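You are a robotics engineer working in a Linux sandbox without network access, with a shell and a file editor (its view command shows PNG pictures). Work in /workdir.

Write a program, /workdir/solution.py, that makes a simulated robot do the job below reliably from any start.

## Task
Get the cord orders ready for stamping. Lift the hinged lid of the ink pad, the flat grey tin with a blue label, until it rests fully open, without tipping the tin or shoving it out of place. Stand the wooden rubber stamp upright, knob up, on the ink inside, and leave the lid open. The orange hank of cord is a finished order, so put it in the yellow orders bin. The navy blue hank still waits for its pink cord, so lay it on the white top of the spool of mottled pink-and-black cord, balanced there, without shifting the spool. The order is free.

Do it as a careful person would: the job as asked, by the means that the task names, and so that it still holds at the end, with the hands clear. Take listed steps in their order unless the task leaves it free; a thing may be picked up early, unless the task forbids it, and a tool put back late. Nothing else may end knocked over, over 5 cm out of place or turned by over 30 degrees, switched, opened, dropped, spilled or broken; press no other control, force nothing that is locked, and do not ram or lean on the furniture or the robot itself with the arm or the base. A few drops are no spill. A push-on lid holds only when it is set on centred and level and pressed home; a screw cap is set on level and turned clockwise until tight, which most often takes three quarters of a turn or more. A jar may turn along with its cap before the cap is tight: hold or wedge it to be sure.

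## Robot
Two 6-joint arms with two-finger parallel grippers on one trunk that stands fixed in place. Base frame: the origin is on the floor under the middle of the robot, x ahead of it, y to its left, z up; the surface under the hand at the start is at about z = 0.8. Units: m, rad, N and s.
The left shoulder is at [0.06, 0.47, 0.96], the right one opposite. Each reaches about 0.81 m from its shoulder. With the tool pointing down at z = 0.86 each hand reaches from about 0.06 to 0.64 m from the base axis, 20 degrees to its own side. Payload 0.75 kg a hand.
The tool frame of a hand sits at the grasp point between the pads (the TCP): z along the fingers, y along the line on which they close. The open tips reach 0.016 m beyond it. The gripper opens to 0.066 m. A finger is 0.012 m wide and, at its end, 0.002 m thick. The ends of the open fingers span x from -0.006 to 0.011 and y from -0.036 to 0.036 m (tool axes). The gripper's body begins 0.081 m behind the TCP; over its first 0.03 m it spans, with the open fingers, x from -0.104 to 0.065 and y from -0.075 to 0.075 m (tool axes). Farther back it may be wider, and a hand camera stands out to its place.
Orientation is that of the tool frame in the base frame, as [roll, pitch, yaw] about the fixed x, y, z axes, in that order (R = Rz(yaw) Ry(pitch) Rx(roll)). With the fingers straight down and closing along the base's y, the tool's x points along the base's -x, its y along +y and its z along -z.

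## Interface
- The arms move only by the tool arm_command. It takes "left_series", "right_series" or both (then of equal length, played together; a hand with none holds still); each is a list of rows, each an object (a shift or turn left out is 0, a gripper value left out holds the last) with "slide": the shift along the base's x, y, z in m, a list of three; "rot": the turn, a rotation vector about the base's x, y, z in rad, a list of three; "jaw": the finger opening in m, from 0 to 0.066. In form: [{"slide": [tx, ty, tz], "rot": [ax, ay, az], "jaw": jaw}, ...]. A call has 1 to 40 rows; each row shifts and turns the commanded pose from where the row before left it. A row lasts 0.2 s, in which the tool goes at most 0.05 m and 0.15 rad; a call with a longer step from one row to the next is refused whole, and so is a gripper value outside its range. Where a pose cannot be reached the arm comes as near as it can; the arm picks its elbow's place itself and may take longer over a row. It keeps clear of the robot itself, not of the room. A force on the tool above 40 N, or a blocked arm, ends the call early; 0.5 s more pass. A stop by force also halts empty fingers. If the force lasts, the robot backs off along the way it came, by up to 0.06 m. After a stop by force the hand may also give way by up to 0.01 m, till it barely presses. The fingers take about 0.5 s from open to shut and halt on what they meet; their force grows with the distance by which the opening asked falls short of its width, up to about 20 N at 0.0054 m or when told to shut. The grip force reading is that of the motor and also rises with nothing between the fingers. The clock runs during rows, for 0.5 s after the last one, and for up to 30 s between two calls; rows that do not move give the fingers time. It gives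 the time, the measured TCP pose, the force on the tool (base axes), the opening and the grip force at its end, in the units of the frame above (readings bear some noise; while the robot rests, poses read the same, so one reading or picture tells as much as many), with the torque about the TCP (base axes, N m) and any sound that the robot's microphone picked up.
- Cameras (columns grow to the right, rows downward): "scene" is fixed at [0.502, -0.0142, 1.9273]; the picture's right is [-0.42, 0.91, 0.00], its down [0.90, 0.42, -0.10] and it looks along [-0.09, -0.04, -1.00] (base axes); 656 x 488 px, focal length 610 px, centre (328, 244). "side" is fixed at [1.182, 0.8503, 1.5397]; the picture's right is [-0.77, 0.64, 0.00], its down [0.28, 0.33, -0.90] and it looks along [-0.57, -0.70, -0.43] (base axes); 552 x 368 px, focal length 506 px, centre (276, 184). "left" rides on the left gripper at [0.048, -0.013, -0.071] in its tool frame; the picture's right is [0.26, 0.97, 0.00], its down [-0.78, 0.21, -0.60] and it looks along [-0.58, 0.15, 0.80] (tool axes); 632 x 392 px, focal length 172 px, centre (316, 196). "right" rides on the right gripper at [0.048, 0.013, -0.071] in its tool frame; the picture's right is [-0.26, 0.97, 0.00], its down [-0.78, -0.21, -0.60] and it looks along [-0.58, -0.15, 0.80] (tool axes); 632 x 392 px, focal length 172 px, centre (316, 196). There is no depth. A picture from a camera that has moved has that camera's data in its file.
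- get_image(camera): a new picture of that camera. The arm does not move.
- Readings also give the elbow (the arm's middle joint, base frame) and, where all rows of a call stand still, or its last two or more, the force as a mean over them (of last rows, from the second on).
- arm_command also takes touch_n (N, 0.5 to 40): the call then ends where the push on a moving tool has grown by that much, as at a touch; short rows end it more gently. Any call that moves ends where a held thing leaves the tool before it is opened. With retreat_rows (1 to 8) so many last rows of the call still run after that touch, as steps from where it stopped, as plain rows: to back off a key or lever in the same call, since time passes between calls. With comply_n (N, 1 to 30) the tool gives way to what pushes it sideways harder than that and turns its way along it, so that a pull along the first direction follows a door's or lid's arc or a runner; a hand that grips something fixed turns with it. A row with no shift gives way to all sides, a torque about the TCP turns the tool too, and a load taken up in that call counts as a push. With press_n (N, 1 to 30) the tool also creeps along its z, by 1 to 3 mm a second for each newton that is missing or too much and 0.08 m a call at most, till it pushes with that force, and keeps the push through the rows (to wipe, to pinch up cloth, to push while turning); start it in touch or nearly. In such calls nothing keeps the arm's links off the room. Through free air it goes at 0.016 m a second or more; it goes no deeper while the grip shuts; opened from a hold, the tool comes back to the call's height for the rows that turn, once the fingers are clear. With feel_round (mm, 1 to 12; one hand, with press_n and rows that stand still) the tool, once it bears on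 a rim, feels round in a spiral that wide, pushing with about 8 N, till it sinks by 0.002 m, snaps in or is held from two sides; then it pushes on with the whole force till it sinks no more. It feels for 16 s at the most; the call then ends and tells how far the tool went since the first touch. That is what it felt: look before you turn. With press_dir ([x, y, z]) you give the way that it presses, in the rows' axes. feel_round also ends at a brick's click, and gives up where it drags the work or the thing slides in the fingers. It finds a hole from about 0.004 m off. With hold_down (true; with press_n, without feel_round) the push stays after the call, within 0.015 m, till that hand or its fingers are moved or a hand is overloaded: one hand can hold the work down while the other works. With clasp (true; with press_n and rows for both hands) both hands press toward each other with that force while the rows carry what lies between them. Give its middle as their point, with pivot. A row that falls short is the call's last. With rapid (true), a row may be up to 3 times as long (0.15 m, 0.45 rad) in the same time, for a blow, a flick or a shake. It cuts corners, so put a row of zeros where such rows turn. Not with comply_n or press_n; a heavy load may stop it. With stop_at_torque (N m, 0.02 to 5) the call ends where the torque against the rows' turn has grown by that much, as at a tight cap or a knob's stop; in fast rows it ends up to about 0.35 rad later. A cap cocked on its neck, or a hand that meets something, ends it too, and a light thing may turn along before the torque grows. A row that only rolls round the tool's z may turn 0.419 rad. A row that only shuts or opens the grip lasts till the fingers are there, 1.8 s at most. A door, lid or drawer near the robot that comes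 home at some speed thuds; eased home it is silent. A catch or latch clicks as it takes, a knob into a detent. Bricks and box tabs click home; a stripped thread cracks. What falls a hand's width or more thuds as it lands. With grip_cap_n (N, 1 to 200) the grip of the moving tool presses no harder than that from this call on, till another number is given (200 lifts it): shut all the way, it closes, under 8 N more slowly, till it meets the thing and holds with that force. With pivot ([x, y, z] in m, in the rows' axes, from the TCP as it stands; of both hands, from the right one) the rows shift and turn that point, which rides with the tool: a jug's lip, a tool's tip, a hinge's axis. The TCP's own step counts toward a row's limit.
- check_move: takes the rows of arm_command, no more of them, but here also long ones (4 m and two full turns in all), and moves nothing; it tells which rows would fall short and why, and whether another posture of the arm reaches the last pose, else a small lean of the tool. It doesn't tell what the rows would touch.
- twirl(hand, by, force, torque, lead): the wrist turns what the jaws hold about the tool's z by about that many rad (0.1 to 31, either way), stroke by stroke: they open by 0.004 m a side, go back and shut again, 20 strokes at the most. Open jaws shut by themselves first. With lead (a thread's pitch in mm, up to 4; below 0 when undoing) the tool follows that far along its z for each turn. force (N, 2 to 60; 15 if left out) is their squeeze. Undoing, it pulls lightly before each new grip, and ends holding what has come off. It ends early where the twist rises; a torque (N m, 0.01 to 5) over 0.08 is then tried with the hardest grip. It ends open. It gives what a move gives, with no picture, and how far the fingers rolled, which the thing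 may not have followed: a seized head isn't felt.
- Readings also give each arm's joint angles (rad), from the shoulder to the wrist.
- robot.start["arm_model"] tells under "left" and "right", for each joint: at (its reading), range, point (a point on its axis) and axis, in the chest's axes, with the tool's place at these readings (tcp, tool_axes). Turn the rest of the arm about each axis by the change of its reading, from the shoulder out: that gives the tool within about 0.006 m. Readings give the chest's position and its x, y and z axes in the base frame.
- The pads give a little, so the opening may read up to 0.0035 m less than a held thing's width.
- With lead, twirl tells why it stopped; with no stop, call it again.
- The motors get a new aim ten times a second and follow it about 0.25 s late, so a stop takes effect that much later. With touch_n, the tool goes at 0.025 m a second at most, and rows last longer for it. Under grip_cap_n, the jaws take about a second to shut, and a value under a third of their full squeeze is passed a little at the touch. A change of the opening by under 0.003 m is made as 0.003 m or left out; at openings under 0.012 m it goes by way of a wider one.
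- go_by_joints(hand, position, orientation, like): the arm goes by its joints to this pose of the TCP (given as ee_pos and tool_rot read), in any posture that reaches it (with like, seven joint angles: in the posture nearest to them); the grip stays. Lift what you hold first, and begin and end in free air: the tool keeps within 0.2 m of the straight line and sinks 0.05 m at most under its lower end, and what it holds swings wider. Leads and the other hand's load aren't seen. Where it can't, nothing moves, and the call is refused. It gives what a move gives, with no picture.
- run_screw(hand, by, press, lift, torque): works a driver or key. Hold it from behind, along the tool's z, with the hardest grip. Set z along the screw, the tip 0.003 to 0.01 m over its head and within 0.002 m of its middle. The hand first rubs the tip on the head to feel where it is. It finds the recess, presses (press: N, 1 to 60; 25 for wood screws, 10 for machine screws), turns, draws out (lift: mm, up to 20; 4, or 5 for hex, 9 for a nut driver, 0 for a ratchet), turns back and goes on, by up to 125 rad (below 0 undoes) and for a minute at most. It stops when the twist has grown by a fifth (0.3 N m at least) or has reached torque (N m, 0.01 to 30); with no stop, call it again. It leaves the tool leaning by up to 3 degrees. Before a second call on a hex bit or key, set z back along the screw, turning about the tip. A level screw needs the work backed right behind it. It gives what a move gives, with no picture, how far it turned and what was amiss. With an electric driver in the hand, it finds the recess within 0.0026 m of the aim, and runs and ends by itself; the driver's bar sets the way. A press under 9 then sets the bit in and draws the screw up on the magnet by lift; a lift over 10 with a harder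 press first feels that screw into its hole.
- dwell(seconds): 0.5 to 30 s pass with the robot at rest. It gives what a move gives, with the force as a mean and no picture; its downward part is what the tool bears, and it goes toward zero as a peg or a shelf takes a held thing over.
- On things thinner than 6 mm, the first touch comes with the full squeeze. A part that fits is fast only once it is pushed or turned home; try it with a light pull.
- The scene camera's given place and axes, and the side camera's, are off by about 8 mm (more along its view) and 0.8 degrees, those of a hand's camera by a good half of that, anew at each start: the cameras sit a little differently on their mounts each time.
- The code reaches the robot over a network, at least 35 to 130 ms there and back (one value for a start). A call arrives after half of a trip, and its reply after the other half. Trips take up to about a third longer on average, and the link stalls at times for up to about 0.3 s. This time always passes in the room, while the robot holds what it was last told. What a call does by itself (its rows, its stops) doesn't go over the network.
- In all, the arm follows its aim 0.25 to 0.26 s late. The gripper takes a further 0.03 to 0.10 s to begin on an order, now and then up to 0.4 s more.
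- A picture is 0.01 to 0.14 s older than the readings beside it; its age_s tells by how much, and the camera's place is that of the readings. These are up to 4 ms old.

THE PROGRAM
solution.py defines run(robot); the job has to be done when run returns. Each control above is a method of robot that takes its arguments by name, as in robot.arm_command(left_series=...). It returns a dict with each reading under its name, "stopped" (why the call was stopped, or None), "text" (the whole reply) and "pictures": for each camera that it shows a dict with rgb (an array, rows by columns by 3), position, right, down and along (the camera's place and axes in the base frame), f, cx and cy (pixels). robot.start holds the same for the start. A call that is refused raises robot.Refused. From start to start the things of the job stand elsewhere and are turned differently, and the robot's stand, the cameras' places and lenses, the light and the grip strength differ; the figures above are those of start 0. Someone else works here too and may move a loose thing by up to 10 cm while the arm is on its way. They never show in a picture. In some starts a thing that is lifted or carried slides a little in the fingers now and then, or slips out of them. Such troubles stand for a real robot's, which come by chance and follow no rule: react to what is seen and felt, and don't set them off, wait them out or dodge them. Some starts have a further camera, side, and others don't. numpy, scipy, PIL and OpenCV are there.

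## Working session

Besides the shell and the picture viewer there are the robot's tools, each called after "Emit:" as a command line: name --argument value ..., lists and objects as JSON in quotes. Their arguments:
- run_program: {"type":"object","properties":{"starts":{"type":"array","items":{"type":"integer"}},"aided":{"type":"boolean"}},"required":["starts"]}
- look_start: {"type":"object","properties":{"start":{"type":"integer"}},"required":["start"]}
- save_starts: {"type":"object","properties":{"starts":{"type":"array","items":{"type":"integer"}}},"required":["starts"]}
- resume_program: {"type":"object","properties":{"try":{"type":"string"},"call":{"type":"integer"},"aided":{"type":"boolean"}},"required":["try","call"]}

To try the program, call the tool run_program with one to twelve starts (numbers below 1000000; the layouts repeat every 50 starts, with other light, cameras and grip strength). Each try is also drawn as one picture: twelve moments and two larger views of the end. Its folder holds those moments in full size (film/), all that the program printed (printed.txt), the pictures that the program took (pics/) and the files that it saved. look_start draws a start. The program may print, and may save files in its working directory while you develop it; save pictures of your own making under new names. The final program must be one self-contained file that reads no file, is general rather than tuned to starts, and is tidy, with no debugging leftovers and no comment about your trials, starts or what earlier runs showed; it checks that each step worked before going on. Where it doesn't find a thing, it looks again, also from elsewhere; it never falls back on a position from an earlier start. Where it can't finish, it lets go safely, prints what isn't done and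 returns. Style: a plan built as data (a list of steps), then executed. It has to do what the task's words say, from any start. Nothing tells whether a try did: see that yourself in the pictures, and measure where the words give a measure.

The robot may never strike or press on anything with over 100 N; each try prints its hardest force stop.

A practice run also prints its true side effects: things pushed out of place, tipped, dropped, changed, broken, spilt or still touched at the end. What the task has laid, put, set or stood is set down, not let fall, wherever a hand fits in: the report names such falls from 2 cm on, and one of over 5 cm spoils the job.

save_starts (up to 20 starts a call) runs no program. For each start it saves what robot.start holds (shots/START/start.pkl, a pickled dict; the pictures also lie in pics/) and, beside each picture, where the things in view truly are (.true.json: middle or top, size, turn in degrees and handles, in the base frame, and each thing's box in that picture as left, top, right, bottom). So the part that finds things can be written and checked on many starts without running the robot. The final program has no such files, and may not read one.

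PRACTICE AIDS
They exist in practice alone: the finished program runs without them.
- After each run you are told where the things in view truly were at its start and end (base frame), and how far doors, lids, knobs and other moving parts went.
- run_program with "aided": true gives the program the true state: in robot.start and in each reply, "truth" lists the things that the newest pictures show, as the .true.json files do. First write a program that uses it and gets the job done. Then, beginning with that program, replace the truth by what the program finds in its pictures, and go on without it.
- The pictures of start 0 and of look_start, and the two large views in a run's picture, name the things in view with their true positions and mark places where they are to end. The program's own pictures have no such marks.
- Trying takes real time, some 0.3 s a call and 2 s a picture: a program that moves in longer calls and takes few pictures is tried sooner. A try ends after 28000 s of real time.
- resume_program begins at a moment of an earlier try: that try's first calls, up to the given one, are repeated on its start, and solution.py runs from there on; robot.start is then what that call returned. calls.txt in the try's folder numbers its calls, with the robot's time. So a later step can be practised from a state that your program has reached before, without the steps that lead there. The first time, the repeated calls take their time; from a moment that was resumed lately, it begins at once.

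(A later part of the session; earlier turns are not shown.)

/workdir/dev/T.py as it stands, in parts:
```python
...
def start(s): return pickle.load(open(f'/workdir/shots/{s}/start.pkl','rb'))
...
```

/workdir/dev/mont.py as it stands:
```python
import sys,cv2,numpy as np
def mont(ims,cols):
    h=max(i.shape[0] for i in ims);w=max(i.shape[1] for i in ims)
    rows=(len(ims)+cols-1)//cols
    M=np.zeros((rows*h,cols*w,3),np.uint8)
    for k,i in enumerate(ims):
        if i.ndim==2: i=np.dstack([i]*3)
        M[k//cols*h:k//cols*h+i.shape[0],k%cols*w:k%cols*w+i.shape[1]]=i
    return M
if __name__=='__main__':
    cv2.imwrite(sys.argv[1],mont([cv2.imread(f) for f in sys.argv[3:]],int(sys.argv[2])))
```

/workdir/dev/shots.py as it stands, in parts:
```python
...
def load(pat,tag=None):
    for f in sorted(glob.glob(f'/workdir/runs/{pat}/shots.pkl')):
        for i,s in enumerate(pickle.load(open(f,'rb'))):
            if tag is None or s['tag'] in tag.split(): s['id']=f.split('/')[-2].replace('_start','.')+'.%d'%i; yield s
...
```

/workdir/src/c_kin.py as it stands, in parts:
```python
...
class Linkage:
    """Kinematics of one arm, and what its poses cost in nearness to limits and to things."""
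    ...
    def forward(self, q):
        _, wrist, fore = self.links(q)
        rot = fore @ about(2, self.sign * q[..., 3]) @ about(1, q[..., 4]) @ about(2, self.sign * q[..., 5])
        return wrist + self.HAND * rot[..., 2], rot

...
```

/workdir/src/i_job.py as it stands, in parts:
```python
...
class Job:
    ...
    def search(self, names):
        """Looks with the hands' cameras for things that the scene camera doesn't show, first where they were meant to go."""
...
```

View /workdir/runs/020_start22/film.png

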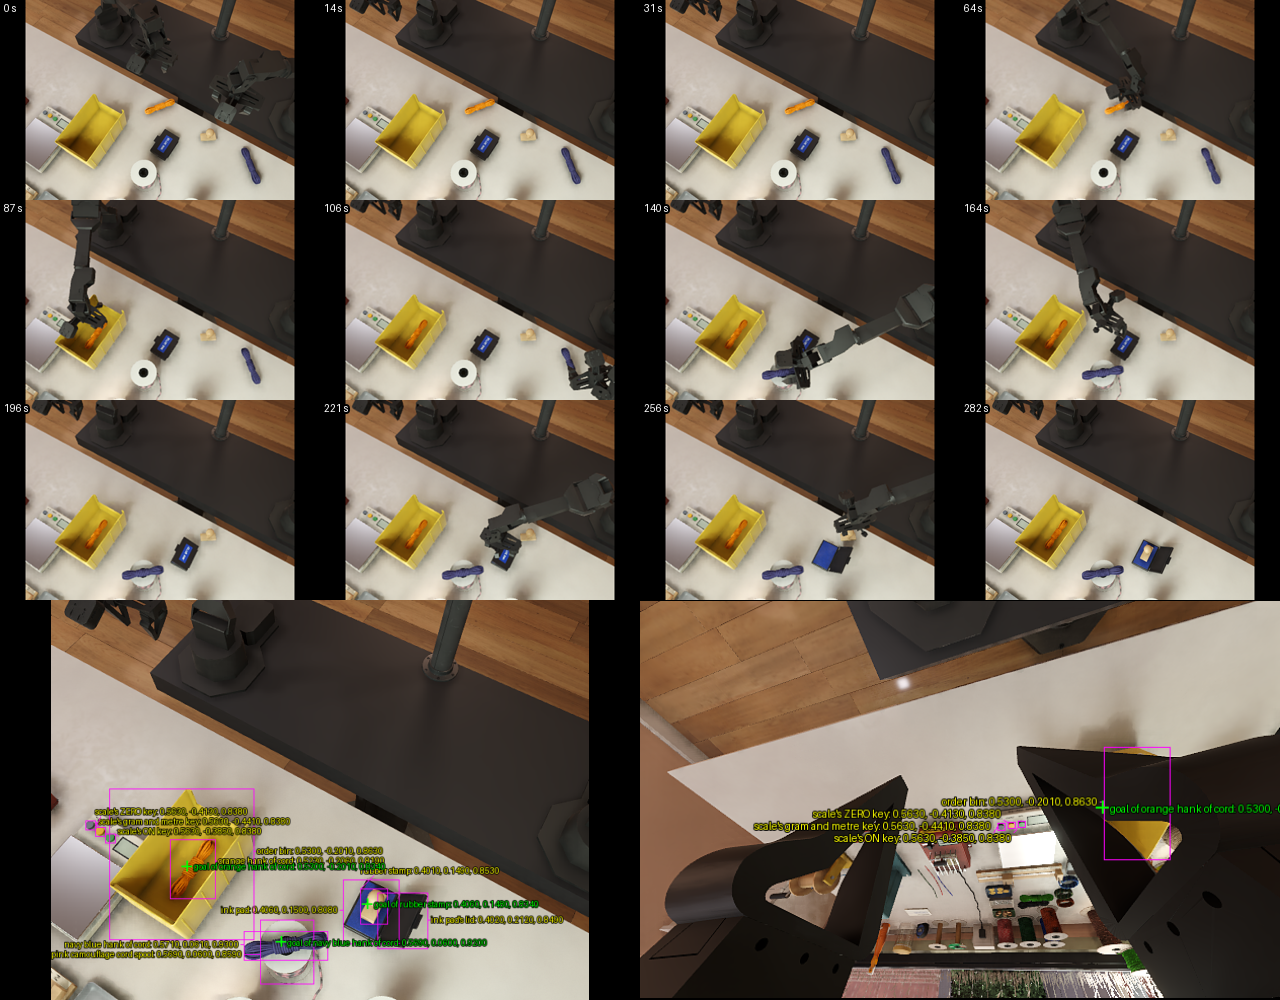

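```bash
cd /workdir; cat src/h_arm.py; cat src/d_lidplan.py; cat dev/shots.py; ls runs/020_start22 runs/020_start22/film runs/020_start22/pics | head -90 | tr '\n' ' '
```

```text
# ---------------------------------------------------------------- moving an arm

class Link:
    """The robot's interface, and its latest readings."""

    def __init__(self, robot):
        self.robot, self.reading = robot, robot.start

    def command(self, hand, rows, **options):
        try:
            self.reading = self.robot.arm_command(**{hand + '_series': rows}, **options)
        except self.robot.Refused as refusal:
            raise Setback(f'a move was refused: {refusal}') from refusal
        return self.reading['stopped']

    def picture(self, camera):
        return self.robot.get_image(camera=camera)['pictures'][camera]


class Arm(Linkage):
    """One arm. Its joints stick, so each is commanded ahead of its aim by its friction (`lead`)."""

    def __init__(self, link, hand):
        super().__init__(link.reading, hand)
        self.link, self.lead = link, np.zeros(6)
        self.berth = np.array([0.25, self.shoulder[1], 1.1])
        self.mounts = [hand_camera_mount(link.reading['pictures'][hand], hand)]

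    @property
    def mount(self):
        return max(self.mounts, key=lambda mount: mount[0])[1]

    @property
    def width(self):
        return self.link.reading[self.hand + '_grip_width']

    @property
    def q(self):
        reading = self.link.reading
        rot = Rotation.from_euler('xyz', reading[self.hand + '_tool_rot']).as_matrix()
        return self.inverse(np.array(reading[self.hand + '_ee_pos']), rot)

    @property
    def pose(self):
        return self.tool(self.q)

    @property
    def parked(self):
        return np.linalg.norm(self.pose[0] - self.berth) < 0.04

    def view(self, load=None):
        """A picture by the hand's camera, placed by the readings alone, with the fingers and the load masked."""
        view = View(self.link.picture(self.hand))
        view.pos, view.rot = self.mount
        for body in finger_bodies(self.width) + ([] if load is None else [load]):
            corners = np.clip(view.project(body), -3000, 3000).round().astype(np.int32)
            cv2.fillConvexPoly(view.free, cv2.convexHull(corners), 0)
        view.free = cv2.erode(view.free, np.ones((5, 5)))
        pos, rot = self.forward(self.q)
        view.pos, view.rot = pos + rot @ view.pos, rot @ view.rot
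        return view

    def camera(self):
        pos, rot = self.pose
        return pos + rot @ self.mount[0], rot @ self.mount[1]

    def friction(self, q):
        out = np.linalg.norm((self.links(q)[1] - self.shoulder)[:2])
        return np.array([0.003, 0.010 + 0.026 * out, 0.008, 0.002, 0.005, 0.003])

    def play(self, path, **options):
        """Goes through the postures. Says whether an asked-for touch ended the move; any other stop is a setback."""
        start = mark = self.q
        lead, poses = self.lead, [self.forward(start + self.lead)]
        for q in path:
            moving = np.abs(q - mark) > 0.0015
            lead, mark = np.where(moving, np.sign(q - mark) * self.friction(q), lead), np.where(moving, q, mark)
            poses.append(self.forward(q + lead))
        rows = []
        for (pos0, rot0), (pos1, rot1) in zip(poses, poses[1:]):
            slide, swing = pos1 - pos0, rotvec(rot1 @ rot0.T)
            count = int(max(np.linalg.norm(slide) / 0.049, np.linalg.norm(swing) / 0.148)) + 1
            rows += [dict(slide=(slide / count).tolist(), rot=(swing / count).tolist())] * count
        for first in range(0, len(rows), 40):
            stopped = self.link.command(self.hand, rows[first:first + 40], **options)
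            if stopped:
                self.lead = np.zeros(6)
                if 'touch_n' in options and 'as was asked' in stopped:
                    return True
                raise Setback(f'the {self.hand} arm stopped: {stopped}')
        now, limit = self.q, self.friction(self.q)
        self.lead = np.where((now - start) * np.sign(lead) > 0.004, lead, np.clip(lead + path[-1] - now, -limit, limit))
        return False

    def aim(self, pos, rot):
        q = self.joints(pos, self.within_reach(pos, rot, 0.592))
        return np.clip(q, self.limits[:, 0] + 0.03, self.limits[:, 1] - 0.03)

    def line(self, pos, rot, step=0.015, **options):
        pos0, rot0 = self.pose
        swing = rotvec(rot @ rot0.T)
        count = int(max(np.linalg.norm(pos - pos0) / step, np.linalg.norm(swing) / 0.08)) + 1
        share = np.arange(1, count + 1)[:, None] / count
        return self.play(self.aim(pos0 + share * (pos - pos0), turn(share * swing) @ rot0), **options)

    def reach(self, pos, rot, step=0.015, tolerance=0.002):
        """Goes straight to a pose and makes up what the joints fall short by."""
        for _ in range(4):
            self.line(pos, rot, step)
            step = min(step, 0.006)
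            if np.linalg.norm(self.pose[0] - pos) < tolerance:
                return
        if np.linalg.norm(self.pose[0] - pos) > 0.008:
            raise Setback(f'the {self.hand} arm stays {np.round(self.pose[0] - pos, 3)} off its aim')

    def travel(self, pos, rot, solids, load=None):
        """Goes to a pose by the joints, over the lowest of a few ways that keeps clear of the solids."""
        ends = [self.pose, (pos, self.within_reach(pos, rot))]
        solids = solids + [TABLETOP]
        options = []
        for level in (0, 0.9, 0.94, 0.98, 1.02, 1.06, 1.12):
            lifted = [(np.r_[p[:2], max(p[2], level)], r) for p, r in ends]
            stops = [self.q] + [self.aim(p, self.within_reach(p, r)) for p, r in lifted] + [self.aim(*ends[1])]
            pace = np.array([0.06, 0.06, 0.08, 0.1, 0.1, 0.13])
            path = polyline(np.array(stops) / pace, 1.0) * pace
            room = self.room(path, solids, self.width, load)
            options.append((min(room.min() - min(room[0], room[-1], 0.022), -0.002), -level, path))
        self.play(max(options, key=lambda option: option[:2])[2][1:])

    def touch_down(self, pos, rot, beyond, early=0.02):
        """Goes down to a pose, or by `beyond` farther, and says whether it met something that bears the hand.

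        The joints' friction can feel like a touch, so one that comes too soon is tried with two plain short steps.
        """
        for _ in range(8):
            if not self.line(pos - beyond * UP, rot, 0.004, touch_n=3.5):
                return False
            here = self.pose[0]
            if here[2] - pos[2] < 0.004:
                return True
            for _ in range(2):
                self.line(self.pose[0] + 0.004 * unit(pos - here), rot, 0.004)
            if here[2] - self.pose[0][2] < 0.0025:
                break
        if self.pose[0][2] - pos[2] > early:
            raise Setback(f'the {self.hand} hand met something on its way down')
        return True

    def back_off(self):
        pos, rot = self.pose
        if pos[2] < 0.98:
            self.line(pos + 0.045 * unit(UP - rot[:, 2]), rot, 0.008)

    def grip(self, jaw, **options):
        self.link.command(self.hand, [dict(jaw=jaw)], **options)


# ---------------------------------------------------------------- planning: the lid

AJAR = 28 * DEG


def leaning(lean, sway, spin):
    """Tool axes, fingers down, spun about the vertical, then leant toward +x (sway) and toward -y (lean)."""
    return about(0, lean) @ about(1, sway) @ about(2, spin) @ DOWN


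@dataclass
class Hook:
    """A way to bear the lid, from the angle `start` on, on the inside of the open hand's rear finger."""
    start: float
    spin: float
    cost: float = np.inf
    angles: np.ndarray = None
    leans: np.ndarray = None
    sways: np.ndarray = None

    def edge(self, lean, rot):
        """The leading edge of the finger's end: its tip, its direction, and the height of the tip over the lowest corner."""
        ends = []
        for x0, x1, inner, outer, z in ((-0.0016, 0.0078, 0, 0.0026, 0.016), (-0.0058, 0.0104, 0.001, 0.0074, 0.004)):
            y0, y1 = -np.sign(np.cos(self.spin)) * (JAW / 2 + np.array([inner, outer]))
            corners = rectangle(x0, x1, y0, y1, z)[:4] @ np.swapaxes(rot, -1, -2)
            ahead = (corners * about(0, lean)[..., None, :, 1]).sum(-1)
            weight = np.exp((ahead - ahead.max(-1, keepdims=True)) / 0.0005)
            ends.append(((corners * weight[..., None]).sum(-2) / weight.sum(-1)[..., None], corners[..., 2].min(-1)))
        (tip, lowest), (root, _) = ends
        return tip, root - tip, tip[..., 2] - lowest

    def pose(self, angle, lean, sway):
        """Tool pose in the tin's frame with the lid at `angle`, the edge's slant, and its length under the lid.

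        A push along the lid would shove the tin, so the finger keeps its place: under the tab until the lid is ajar,
        and from then on deep enough for the tip to lie inside the lid's skirt.
        """
        rot = leaning(lean, sway, self.spin)
        tip, edge, drop = self.edge(lean, rot)
        slant = np.arctan2(-edge[..., 1], edge[..., 2])
        slope = slant + angle
        depth = np.where((angle > AJAR) | (self.start > 0), 0.02, np.minimum((0.012 - drop) / np.cos(slant), 0.012))
        point = on_lid(TAB_EDGE, angle) - depth[..., None] * apply(about(0, slant - np.maximum(slope - np.pi / 2, 0)), UP)
        point[..., 0] = -depth * edge[..., 0] / np.hypot(edge[..., 1], edge[..., 2])
        return point - tip, rot, slant, depth

    def entry(self, lean, sway):
        """Poses that bring the finger down beside the tab."""
        pos, rot, slant, depth = self.pose(self.start, lean, sway)
        back = np.multiply.outer(np.maximum(depth * np.sin(slant), 0) + 0.005, [0, -1, 0])
        return [(pos + back + shift, rot) for shift in np.array([[0, -0.003, 0.075], [0, -0.002, 0.028], [0, 0, 0]])]

    def hover(self):
        return self.entry(self.leans[0], self.sways[0])[0]

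    def exit(self, lean, sway):
        pos, rot = self.pose(LID_OPEN, lean, sway)[:2]
        return [(pos + shift, rot) for shift in np.array([[0, -0.014, 0.012], [0, -0.025, 0.065]])]

    def along(self, angle):
        return self.pose(angle, np.interp(angle, self.angles, self.leans), np.interp(angle, self.angles, self.sways))[:2]


def route_hook(arm, things, hook):
    """The hook with the cheapest leans and sways along the lid's whole arc, found by dynamic programming."""
    tin, solids = things['tin'], solids_of(things, 'tin')
    angles = np.linspace(hook.start, LID_OPEN, max(int(np.ceil((LID_OPEN - hook.start) / (15 * DEG))), 1) + 1)
    lean, sway = grid(np.arange(-45, 68, 7.5) * DEG, np.arange(-50, 51, 10) * DEG)
    change = np.hypot(lean[:, None] - lean, sway[:, None] - sway)
    idle_finger = (FINGER + [0, JAW / 2, 0]) * [1, np.sign(np.cos(hook.spin)), 1]

    def add(total, weight, pos, rot, angle):
        live, handled = np.isfinite(total), replace(tin, lid=angle).solids()
        pos, rot = tin.place(pos[live]), tin.rot @ rot[live]
        gap = clearance(pos[:, None] + idle_finger @ np.swapaxes(rot, 1, 2), handled + [TABLETOP])
        total[live] += weight * arm.cost(pos, rot, solids, handled=handled) + np.where(gap > 0.005, 3 * ramp(gap, 0.016, 0), np.inf)

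    _, _, slant, depth = hook.pose(hook.start, lean, sway)
    bite = depth * np.sin(np.minimum(slant + hook.start, np.pi / 2))
    total = np.where(bite > 0.0048, 2 * np.abs(sway) + 800 * np.clip(0.0065 - bite, 0, None), np.inf)
    for pose in hook.entry(lean, sway):
        add(total, 0.33, *pose, hook.start)
    came, before = [], None
    for angle in angles:
        pos, rot, slant, _ = hook.pose(angle, lean, sway)
        q = arm.joints(tin.place(pos), tin.rot @ rot)
        if before is not None:
            smooth = (change < 13 * DEG) & (np.abs(q[:, None] - before).max(-1) < 0.6)
            ways = np.where(smooth, total + 2 * change, np.inf)
            came.append(ways.argmin(1))
            total = ways.min(1)
        total[angle + slant < 26 * DEG] = np.inf
        add(total, 0.35, pos, rot, angle)
        if not np.isfinite(total).any():
            return hook
        before = q
    for pose in hook.exit(lean, sway):
        add(total, 0.25, *pose, LID_OPEN)
    way = [total.argmin()]
    for step in came[::-1]:
        way.insert(0, step[way[0]])
    return replace(hook, cost=total.min() + abs(wrap(hook.spin, np.pi)), angles=angles, leans=lean[way], sways=sway[way])


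def plan_hook(arm, things, start):
    """The cheapest way to swing the lid from the angle `start` to fully open."""
    spins = np.add.outer([0, 180], [0, -20, 20, -40, 40]).ravel() * DEG
    return min((route_hook(arm, things, Hook(start, spin)) for spin in spins), key=lambda hook: hook.cost)


@dataclass
class Pinch:
    """A way to raise the shut lid by the angle `lift`, holding the ends of its tab, where no finger gets under it."""
    lean: float
    sway: float
    spin: float
    lift: float
    cost: float = np.inf
    jaw = 0.046

    def along(self, angle):
        rot = about(1, self.sway) @ leaning(self.lean, 0, self.spin)
        outline = polyline([[-0.0141, 0, -0.02], [-0.0016, 0, 0.016], [0.0078, 0, 0.016], [0.0134, 0, -0.01]], 0.001) @ rot.T
        rise = 0.007 + self.jaw / 2 * abs(self.sway) - outline[:, 2].min()
        tab = np.array([0, -0.044, 0.019])
        pos = np.array([(rise - tab[2]) * np.tan(self.sway),
                        -0.04 - outline[outline[:, 2] + rise < LID_TOP + 0.015 * abs(self.sway), 1].max(), rise])
        return on_lid(tab, angle) + pos - tab, np.broadcast_to(rot, np.shape(angle) + (3, 3))

    def hover(self):
        pos, rot = self.along(0.0)
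        return pos + 0.07 * UP, rot


def plan_pinch(arm, things, lift):
    tin, solids = things['tin'], solids_of(things, 'tin')
    pinches = [Pinch(*np.array(angles) * DEG, lift) for angles in itertools.product(np.arange(-45, 46, 7.5), (0, -10, 10), (-90, 90))]
    pos, rot = map(np.array, zip(*(pinch.along(np.array([0, 0, 0.33, 0.67, 1, 1]) * lift) for pinch in pinches)))
    pos[:, [0, -1]] += 0.06 * UP
    for pinch, cost in zip(pinches, arm.cost(tin.place(pos), tin.rot @ rot, solids, Pinch.jaw)):
        pinch.cost = 2 * cost.mean() + abs(pinch.lean) + 5 * abs(pinch.sway)
    return min(pinches, key=lambda pinch: pinch.cost)


def plan_lid(arms, things):
    """The cost of opening the lid, and the arm and the way (a Hook or a Pinch) to begin with."""
    def best(planner, angle):
        return min(((way.cost, arm, way) for arm in arms for way in [planner(arm, things, angle)]), key=lambda found: found[0])

    choices = [best(plan_hook, things['tin'].lid)]
    for lift in np.array([26, 38, 50]) * DEG if things['tin'].lid < 10 * DEG else ():
        if min(choice[0] for choice in choices) > 2 + 3 * lift:
            cost, arm, pinch = best(plan_pinch, lift)
            choices.append((cost + best(plan_hook, lift - 5 * DEG)[0] + 1 + 3 * lift, arm, pinch))
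    return min(choices, key=lambda choice: choice[0])


import sys,glob,pickle,time; sys.path.insert(0,'/workdir/dev'); import T
from mont import mont
exec(''.join(open(f).read() for f in sorted(glob.glob('/workdir/src/[a-z]_*.py'))))
np.set_printoptions(precision=3,suppress=True,linewidth=170)
TN={'ink pad':('tin','tin'),'rubber stamp':('stamp','stamp'),'orange hank of cord':('orange','hank'),'navy blue hank of cord':('navy','hank'),'order bin':('bin','bin'),'pink camouflage cord spool':('pink','spool'),'white cord spool':('white','spool')}
def things_of(TRUE):
    W={}
    for n,(k,kind) in TN.items():
        if n in TRUE:
            t=TRUE[n]; W[k]=Thing(kind,np.array(t['centre'][:2]+[t['foot_top_z'][0] if kind in('hank','stamp') else .8]),np.radians(t['yaw']+(90 if k=='bin' else 0)))
    if "ink pad's lid" in TRUE and 'tin' in W: W['tin'].lid=max(TRUE["ink pad's lid"]['now'],0)*DEG
    return W
def view_of(s):
    v=View.__new__(View); v.rgb=s['rgb'].astype(np.float32); v.pos,v.rot,v.focal,v.centre=s['pos'],s['rot'],s['focal'],s['centre']; v.free=s['free'].astype(np.float32); v.tones={}; return v
def load(pat,tag=None):
    for f in sorted(glob.glob(f'/workdir/runs/{pat}/shots.pkl')):
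        for i,s in enumerate(pickle.load(open(f,'rb'))):
            if tag is None or s['tag'] in tag.split(): s['id']=f.split('/')[-2].replace('_start','.')+'.%d'%i; yield s
def draw(v,fit=None,x=None,txt='',k=1,g=.7):
    im=(255*(v.rgb[...,::-1]/255)**g).astype(np.uint8); im=cv2.resize(im,None,fx=k,fy=k,interpolation=cv2.INTER_CUBIC)
    if fit is not None:
        eye,ax=fit.camera(x)
        for (_,P,_,n),col in zip(fit.samples(x),((0,0,255),(0,255,0),(255,0,255))):
            for u in v.pixels((P-eye)@ax):
                if 0<=u[0]<v.free.shape[1] and 0<=u[1]<v.free.shape[0]: cv2.circle(im,tuple(np.round((u+.5)*k-.5).astype(int)),1,col if v.free[int(u[1]),int(u[0])] else (0,255,255),-1)
    cv2.putText(im,txt,(3,14),0,.45,(0,200,0)); return im
runs/020_start22: calls.txt film film.png notes.txt pics plays.pkl printed.txt shots.pkl solution.py  runs/020_start22/film: 00_0s.png 01_14s.png 02_31s.png 03_64s.png 04_87s.png 05_106s.png 06_140s.png 07_164s.png 08_196s.png 09_221s.png 10_256s.png 11_282s.png  runs/020_start22/pics: 000_left.json 000_left.png 000_right.json 000_right.png 000_scene.json 000_scene.png 000_side.json 000_side.png 004_left.json 004_left.png 008_right.json 008_right.png 009_scene.json 009_scene.png 012_left.json 012_left.png 015_scene.json 015_scene.png 018_right.json 018_right.png 020_right.json 020_right.png 031_right.json 031_right.png 035_right.json 035_right.png 036_right.json 036_right.png 038_right.json 038_right.png 053_scene.json 053_scene.png 056_left.json 056_left.png 058_left.json 058_left.png 067_left.json 067_left.png 071_left.json 071_left.png 072_left.json 072_left.png 074_left.json 074_left.png 094_scene.json 094_scene.png 097_right.json 097_right.png 100_right.json 100_right.png 108_right.json 108_right.png 119_right.json 119_right.png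 125_scene.json 125_scene.png 128_left.json 128_left.png 132_left.json 132_left.png 136_left.json 136_left.png 148_left.json 148_left.png 
```

```bash
cd /workdir; cat dev/v_look.py; sed -n 85,125p runs/020_start22/calls.txt | cut -c1-200
```

```text
exec(open('/workdir/dev/shots.py').read())
ims=[]
for id_ in sys.argv[1:]:
    r,st,i=id_.split('.'); s=list(load(f'{r}_start{st}'))[int(i)]
    v=view_of(s); th=Thing(**s['thing']); name=s['tag']; r=s['radius']
    fit=Fit(v,MODELS.get(name,spool_model),th,s['tool'][0])
    spread=np.array([.6*r,.6*r,.007,.045,.045,.06,.04 if th.lid else .005])
    x,q,n=fit.refine(fit.search(np.r_[0,0,s['rise'],s['twist'],th.lid],r,0.003,5)[1],np.r_[np.zeros(6),th.lid],spread,(16,12,8,5,3,2,2))
    ims.append(draw(v,fit,x,id_+' q%.2f'%q))
while len(ims)%2: ims.append(ims[0]*0)
cv2.imwrite('/tmp/v.png',np.vstack([np.hstack(ims[i:i+2]) for i in range(0,len(ims),2)]))
85 170.6 s arm_command
86 171.4 s arm_command
87 172.2 s arm_command
88 173.1 s arm_command
89 173.2 s get_image
90 174.9 s arm_command
91 175.9 s arm_command
92 176.7 s arm_command
93 177.5 s arm_command
94 179.3 s arm_command
95 181.1 s arm_command
96 182.3 s arm_command
97 183.5 s arm_command
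98 184.3 s arm_command
99 184.4 s get_image
100 185.4 s arm_command
101 187.2 s arm_command
102 188.0 s arm_command
103 195.7 s arm_command
104 195.8 s get_image
105 209.3 s arm_command
106 209.4 s get_image
107 210.8 s arm_command
108 212.2 s arm_command
109 213.1 s arm_command
110 213.1 s get_image
111 214.2 s arm_command
112 215.8 s arm_command
113 216.6 s arm_command
114 216.7 s get_image
115 218.6 s arm_command
116 219.4 s arm_command
117 220.2 s arm_command
118 221.0 s arm_command
119 223.4 s arm_command
120 225.8 s arm_command
121 228.2 s arm_command
122 230.6 s arm_command
123 233.0 s arm_command
124 233.1 s get_image
125 234.3 s arm_command
```

```bash
cd /workdir; export OMP_NUM_THREADS=1 OPENBLAS_NUM_THREADS=1; python3 dev/v_look.py 020.22.17 020.22.18 020.22.19 020.22.20; cat > /tmp/p.py <<'E'
exec(open('/workdir/dev/shots.py').read())
P=pickle.load(open('/workdir/runs/020_start22/plays.pkl','rb'))
S=list(load('020_start22'))
r0=pickle.load(open(glob.glob('/workdir/shots/22/start.pkl')[0],'rb')) if glob.glob('/workdir/shots/22/start.pkl') else None
L=Linkage(r0,'right')
N=open('/workdir/runs/020_start22/notes.txt').read().split('\n')
for p in P:
    if p['hand']=='right' and 31<=p['line']<=38:
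        a=L.forward(p['q0']); b=L.forward(p['q1']); c=L.forward(p['path'][-1])
        print(p['line'],len(p['path']),a[0],'->',b[0],'aim',c[0],'z',b[1][:,2],'y',b[1][:,1],p['F'])
for i in range(31,39): print(i,N[i][:80])
E
python3 /tmp/p.py
```

```text
33 35 [ 0.246 -0.469  1.106] -> [0.41  0.018 0.893] aim [0.409 0.02  0.911] z [-0.011  0.472 -0.882] y [-0.045 -0.881 -0.471] [-14.7, -17.1, 1.1]
34 2 [0.41  0.018 0.893] -> [0.409 0.025 0.91 ] aim [0.409 0.025 0.91 ] z [ 0.018  0.438 -0.899] y [-0.001 -0.899 -0.438] [-16.4, -19.4, -3.3]
34 4 [0.409 0.025 0.91 ] -> [0.407 0.026 0.863] aim [0.409 0.026 0.863] z [ 0.015  0.434 -0.901] y [-0.003 -0.901 -0.434] [3.7, 4.3, 6.3]
35 1 [0.407 0.026 0.863] -> [0.412 0.023 0.861] aim [0.409 0.023 0.861] z [ 0.022  0.46  -0.888] y [-0.006 -0.888 -0.46 ] [18.0, 20.8, -2.9]
35 1 [0.412 0.023 0.861] -> [0.409 0.024 0.861] aim [0.409 0.023 0.861] z [ 0.02   0.467 -0.884] y [ 0.    -0.884 -0.468] [18.3, 19.7, -3.2]
35 5 [0.409 0.024 0.861] -> [0.406 0.023 0.83 ] aim [0.409 0.025 0.833] z [ 0.015  0.459 -0.888] y [-0.002 -0.889 -0.459] [0.2, -0.6, 3.8]
35 1 [0.406 0.023 0.83 ] -> [0.409 0.027 0.833] aim [0.409 0.025 0.833] z [ 0.012  0.464 -0.886] y [ 0.003 -0.886 -0.464] [-15.4, -17.8, 2.6]
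35 1 [0.409 0.027 0.833] -> [0.41  0.027 0.833] aim [0.409 0.025 0.833] z [ 0.025  0.469 -0.883] y [-0.007 -0.883 -0.469] [17.9, 19.4, -5.2]
35 1 [0.41  0.027 0.833] -> [0.409 0.025 0.834] aim [0.409 0.025 0.833] z [ 0.02   0.461 -0.887] y [ 0.006 -0.887 -0.461] [15.5, 17.2, -6.2]
36 4 [0.409 0.025 0.834] -> [0.407 0.036 0.829] aim [0.41  0.037 0.832] z [ 0.003  0.467 -0.884] y [-0.001 -0.884 -0.467] [-15.2, -19.1, 1.6]
36 2 [0.407 0.036 0.829] -> [0.408 0.037 0.831] aim [0.41  0.037 0.832] z [ 0.004  0.468 -0.884] y [ 0.    -0.884 -0.468] [-14.5, -18.3, 2.7]
36 1 [0.408 0.037 0.831] -> [0.41  0.039 0.833] aim [0.41  0.037 0.832] z [ 0.016  0.474 -0.881] y [ 0.    -0.881 -0.474] [-11.0, -13.5, 2.9]
36 1 [0.41  0.039 0.833] -> [0.41  0.036 0.832] aim [0.41  0.037 0.832] z [ 0.009  0.467 -0.884] y [ 0.008 -0.884 -0.467] [2.8, 4.4, 3.6]
36 6 [0.41  0.036 0.832] -> [0.41  0.038 0.856] aim [0.409 0.037 0.855] z [ 0.181  0.565 -0.805] y [ 0.005 -0.819 -0.574] [16.4, 18.0, -5.1]
36 6 [0.41  0.038 0.856] -> [0.41  0.045 0.874] aim [0.409 0.044 0.874] z [ 0.183  0.572 -0.8  ] y [ 0.005 -0.814 -0.581] [-0.6, -2.4, -9.9]
36 3 [0.41  0.045 0.874] -> [0.41  0.037 0.865] aim [0.409 0.039 0.864] z [ 0.185  0.575 -0.797] y [-0.001 -0.811 -0.585] [14.7, 19.2, -5.7]
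36 3 [0.41  0.037 0.865] -> [0.409 0.044 0.856] aim [0.411 0.044 0.858] z [ 0.178  0.567 -0.804] y [ 0.006 -0.818 -0.576] [-13.4, -18.1, 1.7]
36 1 [0.409 0.044 0.856] -> [0.412 0.045 0.857] aim [0.411 0.044 0.858] z [ 0.188  0.568 -0.802] y [ 0.    -0.816 -0.578] [-11.9, -13.8, 3.7]
38 6 [0.412 0.045 0.857] -> [0.408 0.032 0.9  ] aim [0.407 0.031 0.9  ] z [ 0.188  0.569 -0.8  ] y [ 0.003 -0.815 -0.579] [13.5, 17.5, -5.1]
38 35 [0.408 0.032 0.9  ] -> [ 0.251 -0.467  1.113] aim [ 0.25  -0.47   1.096] z [-0.017 -0.063 -0.998] y [-0.04   0.997 -0.063] [10.8, 1.6, 7.7]
31 survey#16 t150 ti(412,55,800) st(290,187,800) or(523,-208,800) na(570,59,918) bi
32 == the ink pad's lid rests fully open
33   look#17 r tin [ 0 -6  2] [ 4  1 -1 -2] q0.81 n624 w0.0659
34   look#18 r tin [0 3 4] [ 2  1 -1  0] q0.81 n748 w0.0659
35   look#19 r tin [0 0 4] [ 2  1 -2  0] q0.75 n816 w0.0659
36   look#20 r tin [ -6 -12 -16] [-7  2 -6 16] q0.33 n896 w0.0659
37 SETBACK the tin is not where it was seen
38 survey#21 t195 ti(406,142,800) st(290,187,800) or(523,-208,800) na(569,60,918) b
```

View /tmp/v.png

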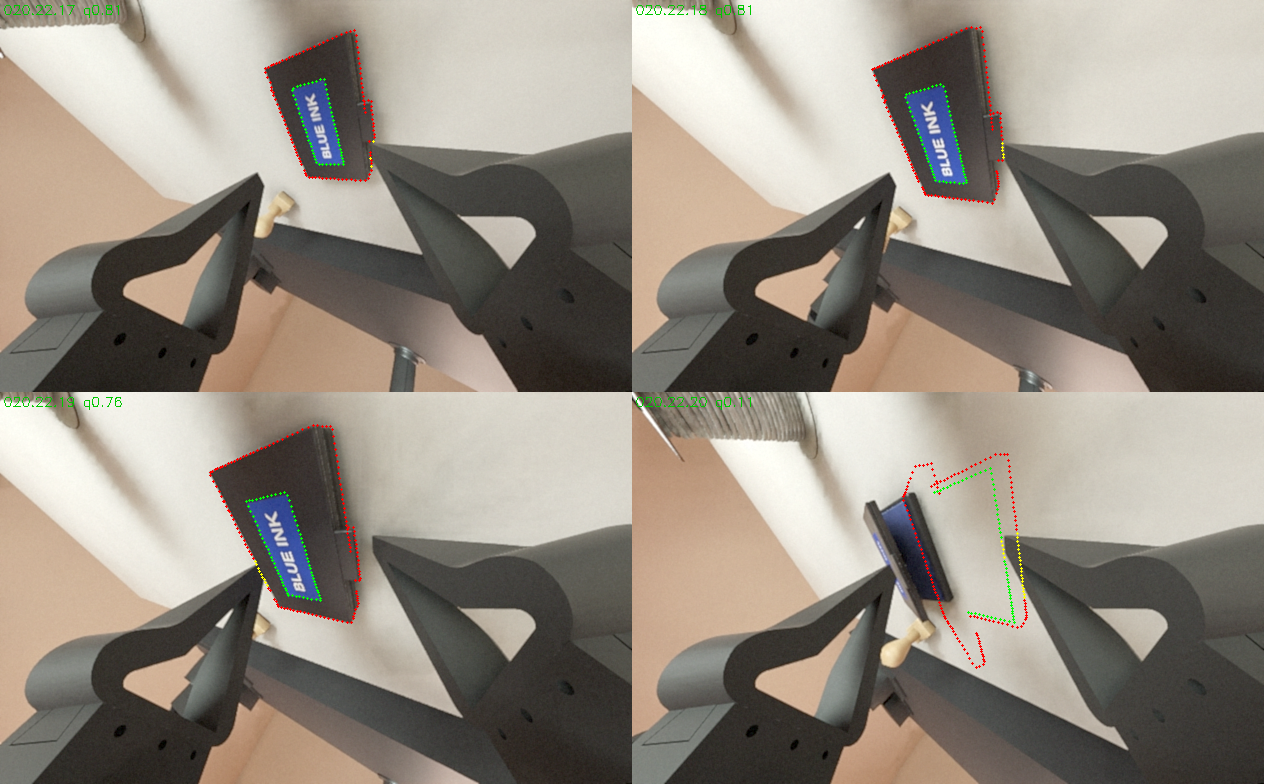

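```bash
cd /workdir; python3 - <<'E'
import glob,re
for d in sorted(glob.glob('runs/0*')):
    try: L=open(d+'/notes.txt').read().split('\n')
    except: continue
    S=[re.search(r' ti\((\d+),(-?\d+)',l) for l in L if l.startswith('survey')]
    S=[(int(m[1]),int(m[2])) for m in S if m]
    if len(S)>1:
        j=max(((a[0]-b[0])**2+(a[1]-b[1])**2)**.5 for a,b in zip(S[1:],S[2:])) if len(S)>2 else 0
        if j>20: print(d,round(j),S,[l[:60] for l in L if l.startswith('SETB')])
E
cat > solution.py <<'E'
def run(robot):
    o=robot.get_image(camera='scene')
    T=o.get('truth'); T=T['things'] if isinstance(T,dict) else T
    for t in T:
        if 'ink pad' in t['name']: print(t)
    robot.get_image(camera='right'); robot.get_image(camera='side')
E
```

```text
runs/012_start7 89 [(299, 4), (299, 4), (299, 4), (299, 4), (368, 61), (371, 62), (371, 62)] ['SETBACK the tin is not where it was seen']
runs/013_start15 101 [(406, -46), (406, -46), (339, 29), (339, 26), (339, 26), (339, 26), (339, 26), (339, 26), (339, 26), (339, 26)] ['SETBACK the tin is not where it was seen', 'SETBACK the tin is not where it was seen', 'SETBACK the tin is not where it was seen', 'SETBACK the tin is not where it was seen', 'SETBACK the tin is not where it was seen', 'SETBACK the tin is not where it was seen']
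runs/013_start16 87 [(419, 8), (419, 8), (499, -26), (499, -26), (499, -26), (499, -26), (499, -26), (499, -26), (499, -26)] ['SETBACK no way to open the lid was found', 'SETBACK no way to open the lid was found', 'SETBACK no way to open the lid was found', 'SETBACK no way to open the lid was found', 'SETBACK no way to open the lid was found', 'SETBACK no way to open the lid was found']
runs/014_start15 100 [(406, -46), (406, -46), (309, -22), (319, -31)] ['SETBACK the tin is not where it was seen']
runs/014_start16 77 [(419, 8), (419, 8), (347, -19), (330, -11)] ['SETBACK the tin is not where it was seen']
runs/020_start22 87 [(413, 69), (412, 55), (412, 55), (412, 55), (406, 142), (405, 144), (405, 145)] ['SETBACK the tin is not where it was seen']
```

Emit:
resume_program --try "020_start22" --call 95 --aided true

```text
start 22: the program ran to its end; ended at 181 s after 3 calls; force stops 0; side effects: ink lid is still touched; ink lid does not stay where it was left; picture: runs/021_start22/film.png
truly, at the start (base frame, m): ink pad's lid middle [0.413, 0.053, 0.818], turned to -0.0 degrees (shut 0.0, open 130.0); rubber stamp middle [0.292, 0.19, 0.839], turned -55.0 degrees; ink pad middle [0.413, 0.058, 0.808], turned -2.0 degrees; orange hank of cord middle [0.279, -0.05, 0.815], turned -35.0 degrees; order bin middle [0.528, -0.202, 0.862], turned -89.0 degrees; navy blue hank of cord middle [0.312, 0.384, 0.815], turned -135.0 degrees; pink camouflage cord spool middle [0.568, 0.061, 0.859], turned 14.0 degrees; white cord spool middle [0.597, 0.266, 0.856], turned -90.0 degrees; pink camouflage cord end middle [0.577, 0.116, 0.804]
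truly, at the end (base frame, m): ink pad's lid middle [0.414, 0.059, 0.837], turned to 27.2 degrees (shut 0.0, open 130.0); rubber stamp middle [0.292, 0.19, 0.839], turned -55.0 degrees; ink pad middle [0.414, 0.06, 0.808], turned -1.0 degrees; orange hank of cord middle [0.523, -0.206, 0.819], turned 2.0 degrees; order bin middle [0.53, -0.201, 0.863], turned -89.0 degrees; navy blue hank of cord middle [0.571, 0.061, 0.93], turned -50.0 degrees; pink camouflage cord spool middle [0.569, 0.06, 0.859], turned 14.0 degrees; pink camouflage cord end middle [0.577, 0.116, 0.804]; white cord spool middle [0.597, 0.266, 0.856], turned -90.0 degrees; beige diamond cord spool middle [0.721, 0.059, 0.843], turned -81.0 degrees; neon red cord spool middle [0.795, 0.168, 0.856], turned -69.0 degrees; fuchsia cord spool middle [0.741, 0.301, 0.843], turned -52.0 degrees; caramel cord end middle [0.833, -0.022, 0.804]
truly, parts that move: ink pad's lid turns from 0 (shut) to 130 (open) degrees: -0 at the start, -0 to 27.2 on the way, 27.2 at the end; scale's gram and metre key slides from 0 (shut) to 4 (open) mm: -0 at the start, -0 to -0 on the way, -0 at the end; scale's ZERO key slides from 0 (shut) to 4 (open) mm: -0 at the start, -0 to -0 on the way, -0 at the end; scale's ON key slides from 0 (shut) to 4 (open) mm: -0 at the start, -0 to -0 on the way, -0 at the end; scale pan slides from -2 (shut) to 8 (open) mm: -0 at the start, -0 to -0 on the way, -0 at the end
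{'name': "ink pad's lid", 'centre': [0.414, 0.059, 0.837], 'handles': [[0.413, 0.026, 0.854]], 'moves': 'turns', 'axis': [-1.0, 0.02, 0.0], 'pivot': [0.415, 0.096, 0.817], 'now': 27.1, 'shut_open': [0.0, 130.0]}
{'name': 'ink pad', 'centre': [0.414, 0.06, 0.808], 'size': [0.11, 0.076, 0.017], 'yaw': -1.0, 'tilt': 0, 'foot_top_z': [0.8, 0.817]}
```

Emit:
resume_program --try "020_start22" --call 96 --aided true

```text
start 22: the program ran to its end; ended at 183 s after 3 calls; force stops 0; side effects: ink pad was pushed out of place; picture: runs/022_start22/film.png
truly, at the start (base frame, m): ink pad's lid middle [0.413, 0.053, 0.818], turned to -0.0 degrees (shut 0.0, open 130.0); rubber stamp middle [0.292, 0.19, 0.839], turned -55.0 degrees; ink pad middle [0.413, 0.058, 0.808], turned -2.0 degrees; orange hank of cord middle [0.279, -0.05, 0.815], turned -35.0 degrees; order bin middle [0.528, -0.202, 0.862], turned -89.0 degrees; navy blue hank of cord middle [0.312, 0.384, 0.815], turned -135.0 degrees; pink camouflage cord spool middle [0.568, 0.061, 0.859], turned 14.0 degrees; white cord spool middle [0.597, 0.266, 0.856], turned -90.0 degrees; pink camouflage cord end middle [0.577, 0.116, 0.804]
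truly, at the end (base frame, m): ink pad's lid middle [0.408, 0.143, 0.833], turned to 21.2 degrees (shut 0.0, open 130.0); rubber stamp middle [0.292, 0.19, 0.839], turned -55.0 degrees; ink pad middle [0.408, 0.145, 0.808], turned 3.0 degrees; orange hank of cord middle [0.523, -0.206, 0.819], turned 2.0 degrees; order bin middle [0.53, -0.201, 0.863], turned -89.0 degrees; navy blue hank of cord middle [0.571, 0.061, 0.93], turned -50.0 degrees; pink camouflage cord spool middle [0.569, 0.06, 0.859], turned 14.0 degrees; pink camouflage cord end middle [0.577, 0.116, 0.804]; white cord spool middle [0.597, 0.266, 0.856], turned -90.0 degrees; beige diamond cord spool middle [0.721, 0.059, 0.843], turned -81.0 degrees; neon red cord spool middle [0.795, 0.168, 0.856], turned -69.0 degrees; fuchsia cord spool middle [0.741, 0.301, 0.843], turned -52.0 degrees; caramel cord end middle [0.833, -0.022, 0.804]
truly, parts that move: ink pad's lid turns from 0 (shut) to 130 (open) degrees: -0 at the start, -0 to 26.9 on the way, 21.2 at the end
{'name': "ink pad's lid", 'centre': [0.409, 0.131, 0.833], 'handles': [[0.411, 0.096, 0.847]], 'moves': 'turns', 'axis': [-1.0, -0.06, 0.0], 'pivot': [0.406, 0.17, 0.817], 'now': 21.2, 'shut_open': [0.0, 130.0]}
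{'name': 'ink pad', 'centre': [0.408, 0.134, 0.808], 'size': [0.11, 0.076, 0.017], 'yaw': 3.0, 'tilt': 0, 'foot_top_z': [0.8, 0.817]}
```

Emit:
resume_program --try "020_start22" --call 97 --aided true

```text
start 22: the program ran to its end; ended at 184 s after 3 calls; force stops 0; side effects: ink pad was pushed out of place; picture: runs/023_start22/film.png
truly, at the start (base frame, m): ink pad's lid middle [0.413, 0.053, 0.818], turned to -0.0 degrees (shut 0.0, open 130.0); rubber stamp middle [0.292, 0.19, 0.839], turned -55.0 degrees; ink pad middle [0.413, 0.058, 0.808], turned -2.0 degrees; orange hank of cord middle [0.279, -0.05, 0.815], turned -35.0 degrees; order bin middle [0.528, -0.202, 0.862], turned -89.0 degrees; navy blue hank of cord middle [0.312, 0.384, 0.815], turned -135.0 degrees; pink camouflage cord spool middle [0.568, 0.061, 0.859], turned 14.0 degrees; white cord spool middle [0.597, 0.266, 0.856], turned -90.0 degrees; pink camouflage cord end middle [0.577, 0.116, 0.804]
truly, at the end (base frame, m): ink pad's lid middle [0.408, 0.143, 0.833], turned to 21.2 degrees (shut 0.0, open 130.0); rubber stamp middle [0.292, 0.19, 0.839], turned -55.0 degrees; ink pad middle [0.408, 0.145, 0.808], turned 3.0 degrees; orange hank of cord middle [0.523, -0.206, 0.819], turned 2.0 degrees; order bin middle [0.53, -0.201, 0.863], turned -89.0 degrees; navy blue hank of cord middle [0.571, 0.061, 0.93], turned -50.0 degrees; pink camouflage cord spool middle [0.569, 0.06, 0.859], turned 14.0 degrees; pink camouflage cord end middle [0.577, 0.116, 0.804]; white cord spool middle [0.597, 0.266, 0.856], turned -90.0 degrees; beige diamond cord spool middle [0.721, 0.059, 0.843], turned -81.0 degrees; neon red cord spool middle [0.795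, 0.168, 0.856], turned -69.0 degrees; fuchsia cord spool middle [0.741, 0.301, 0.843], turned -52.0 degrees; caramel cord end middle [0.833, -0.022, 0.804]
truly, parts that move: ink pad's lid turns from 0 (shut) to 130 (open) degrees: -0 at the start, -0 to 26.9 on the way, 21.2 at the end
{'name': "ink pad's lid", 'centre': [0.408, 0.143, 0.833], 'handles': [[0.41, 0.108, 0.847]], 'moves': 'turns', 'axis': [-1.0, -0.06, 0.0], 'pivot': [0.405, 0.181, 0.817], 'now': 21.2, 'shut_open': [0.0, 130.0]}
{'name': 'ink pad', 'centre': [0.408, 0.145, 0.808], 'size': [0.11, 0.076, 0.017], 'yaw': 3.0, 'tilt': 0, 'foot_top_z': [0.8, 0.817]}
```

```bash
cd /workdir; cat > solution.py <<'E'
def run(robot):
    def show():
        o=robot.get_image(camera='scene')
        T=o.get('truth'); T=T['things'] if isinstance(T,dict) else T
        T={t['name']:t for t in T}
        print(round(o['time_s'],2),T['ink pad']['centre'],T['ink pad']['yaw'],T['ink pad']['tilt'],T["ink pad's lid"]['now'],o['right_ee_pos'])
    robot.arm_command(right_series=[dict(slide=[0,-0.009,-0.011])])
    for _ in range(16): show()
E
grep -n "" runs/012_start7/notes.txt | grep -B6 -A2 SETB | cut -c1-150; grep -n "" runs/014_start16/notes.txt | grep -B6 -A2 SETB | cut -c1-150
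```

```text
28:   cmd left -1 {'touch_n': 3.5} -> stopped in row 5 (left hand): the force on the tool changed by as much pos [0.5814, 0.0523, 0.9434] w 0.0185 F [
29:   cmd left 0.056  ->  pos [0.5798, 0.0521, 0.9466] w 0.0557 F [-14.7, 10.6, -5.7] 
30:survey#14 t131 ti(299,4,808)+4+7 st(500,177,839)+4+8 or(548,-284,819)+4+8 na(581,38,930)+2+9 bi(550,-280,863)+3+10 pi(579,38,859)+2+8 lid 0/-0.0 S2
31:== the ink pad's lid rests fully open
32:  look#15 l tin [ 2 -6  5] [ 1 -6 -3  0] q0.75 n648 w0.0655
33:  look#16 l tin [ 11 -22  -3] [-1 -2 -3  0] q0.19 n852 w0.0655
34:SETBACK the tin is not where it was seen
35:survey#17 t159 ti(368,61,808)+3+8 st(500,177,839)+4+8 or(548,-284,819)+4+8 na(581,38,930)+2+9 bi(550,-280,863)+3+10 pi(579,38,859)+2+8 lid 0/-0.0 S
36:== the ink pad's lid rests fully open
3:  look#1 r spool 0 [ 2 -8  1] [-3  0  0  0] q1.00 n296 w0.0659
4:  pinkness 0.96
5:survey#2 t28 ti(419,8,808)+2-1 st(337,137,839)+0-1 or(278,-173,815)+3+0 na(332,252,815)+4-4 bi(541,-207,862)+0+1 pi(550,-45,859)+2-1 lid 0/-0.0 S2
6:== the ink pad's lid rests fully open
7:  look#3 l tin [ 4 -5  1] [ 2 -4 -4  0] q0.81 n636 w0.0659
8:  look#4 l tin [  0  -2 -10] [-2  4  1  0] q0.09 n736 w0.0659
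9:SETBACK the tin is not where it was seen
10:survey#5 t54 ti(347,-19,808)+4-2 st(337,137,839)+0-1 or(278,-173,815)+4+0 na(332,252,815)+4-4 bi(541,-207,862)+0+1 pi(550,-45,859)+2-1 lid 0/-0.0 S
11:== the ink pad's lid rests fully open
```

Emit:
resume_program --try "020_start22" --call 95 --aided true

```text
start 22: the program crashed; ended at 182 s after 2 calls; force stops 0; side effects: ink pad was pushed out of place; picture: runs/024_start22/film.png
truly, at the start (base frame, m): ink pad's lid middle [0.413, 0.053, 0.818], turned to -0.0 degrees (shut 0.0, open 130.0); rubber stamp middle [0.292, 0.19, 0.839], turned -55.0 degrees; ink pad middle [0.413, 0.058, 0.808], turned -2.0 degrees; orange hank of cord middle [0.279, -0.05, 0.815], turned -35.0 degrees; order bin middle [0.528, -0.202, 0.862], turned -89.0 degrees; navy blue hank of cord middle [0.312, 0.384, 0.815], turned -135.0 degrees; pink camouflage cord spool middle [0.568, 0.061, 0.859], turned 14.0 degrees; white cord spool middle [0.597, 0.266, 0.856], turned -90.0 degrees; pink camouflage cord end middle [0.577, 0.116, 0.804]
truly, at the end (base frame, m): ink pad's lid middle [0.413, 0.082, 0.829], turned to 16.0 degrees (shut 0.0, open 130.0); rubber stamp middle [0.292, 0.19, 0.839], turned -55.0 degrees; ink pad middle [0.413, 0.086, 0.809], turned -1.0 degrees; orange hank of cord middle [0.523, -0.206, 0.819], turned 2.0 degrees; order bin middle [0.53, -0.201, 0.863], turned -89.0 degrees; navy blue hank of cord middle [0.571, 0.061, 0.93], turned -50.0 degrees; pink camouflage cord spool middle [0.569, 0.06, 0.859], turned 14.0 degrees; pink camouflage cord end middle [0.577, 0.116, 0.804]; white cord spool middle [0.597, 0.266, 0.856], turned -90.0 degrees; beige diamond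 cord spool middle [0.721, 0.059, 0.843], turned -81.0 degrees; neon red cord spool middle [0.795, 0.168, 0.856], turned -69.0 degrees; fuchsia cord spool middle [0.741, 0.301, 0.843], turned -52.0 degrees; caramel cord end middle [0.833, -0.022, 0.804]
truly, parts that move: ink pad's lid turns from 0 (shut) to 130 (open) degrees: -0 at the start, -0 to 26.9 on the way, 16 at the end
Traceback (most recent call last):
  File "solution.py", line 8, in run
    for _ in range(16): show()
                        ~~~~^^
  File "solution.py", line 6, in show
    print(round(o['time_s'],2),T['ink pad']['centre'],T['ink pad']['yaw'],T['ink pad']['tilt'],T["ink pad's lid"]['now'],o['right_ee_pos'])
                ~^^^^^^^^^^
KeyError: 'time_s'
```

```bash
cd /workdir; cat > solution.py <<'E'
def run(robot):
    def show():
        o=robot.get_image(camera='scene')
        T=o.get('truth'); T=T['things'] if isinstance(T,dict) else T
        T={t['name']:t for t in T}
        print(T['ink pad']['centre'],T['ink pad']['yaw'],T['ink pad']['tilt'],T["ink pad's lid"]['now'])
    robot.arm_command(right_series=[dict(slide=[0,-0.009,-0.011])])
    for _ in range(12): show()
E
```

```text
(no output)
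```

Emit:
resume_program --try "020_start22" --call 95 --aided true

```text
start 22: the program ran to its end; ended at 183 s after 13 calls; force stops 0; side effects: ink pad was pushed out of place; picture: runs/025_start22/film.png
truly, at the start (base frame, m): ink pad's lid middle [0.413, 0.053, 0.818], turned to -0.0 degrees (shut 0.0, open 130.0); rubber stamp middle [0.292, 0.19, 0.839], turned -55.0 degrees; ink pad middle [0.413, 0.058, 0.808], turned -2.0 degrees; orange hank of cord middle [0.279, -0.05, 0.815], turned -35.0 degrees; order bin middle [0.528, -0.202, 0.862], turned -89.0 degrees; navy blue hank of cord middle [0.312, 0.384, 0.815], turned -135.0 degrees; pink camouflage cord spool middle [0.568, 0.061, 0.859], turned 14.0 degrees; white cord spool middle [0.597, 0.266, 0.856], turned -90.0 degrees; pink camouflage cord end middle [0.577, 0.116, 0.804]
truly, at the end (base frame, m): ink pad's lid middle [0.41, 0.14, 0.818], turned to -0.0 degrees (shut 0.0, open 130.0); rubber stamp middle [0.292, 0.19, 0.839], turned -55.0 degrees; ink pad middle [0.41, 0.145, 0.808], turned 1.0 degrees; orange hank of cord middle [0.523, -0.206, 0.819], turned 2.0 degrees; order bin middle [0.53, -0.201, 0.863], turned -89.0 degrees; navy blue hank of cord middle [0.571, 0.061, 0.93], turned -50.0 degrees; pink camouflage cord spool middle [0.569, 0.06, 0.859], turned 14.0 degrees; pink camouflage cord end middle [0.577, 0.116, 0.804]; white cord spool middle [0.597, 0.266, 0.856], turned -90.0 degrees; beige diamond cord spool middle [0.721, 0.059, 0.843], turned -81.0 degrees; neon red cord spool middle [0.795, 0.168, 0.856], turned -69.0 degrees; fuchsia cord spool middle [0.741, 0.301, 0.843], turned -52.0 degrees; caramel cord end middle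 [0.833, -0.022, 0.804]
truly, parts that move: ink pad's lid turns from 0 (shut) to 130 (open) degrees: -0 at the start, -0 to 26.9 on the way, -0 at the end
[0.413, 0.079, 0.809] -1.0 0 19.0
[0.412, 0.096, 0.809] -1.0 0 11.8
[0.412, 0.108, 0.808] 0.0 0 6.5
[0.411, 0.121, 0.808] 0.0 0 1.2
[0.411, 0.134, 0.808] 0.0 0 -0.0
[0.41, 0.145, 0.808] 1.0 0 -0.0
[0.41, 0.145, 0.808] 1.0 0 -0.0
[0.41, 0.145, 0.808] 1.0 0 -0.0
[0.41, 0.145, 0.808] 1.0 0 -0.0
[0.41, 0.145, 0.808] 1.0 0 -0.0
[0.41, 0.145, 0.808] 1.0 0 -0.0
[0.41, 0.145, 0.808] 1.0 0 -0.0
```

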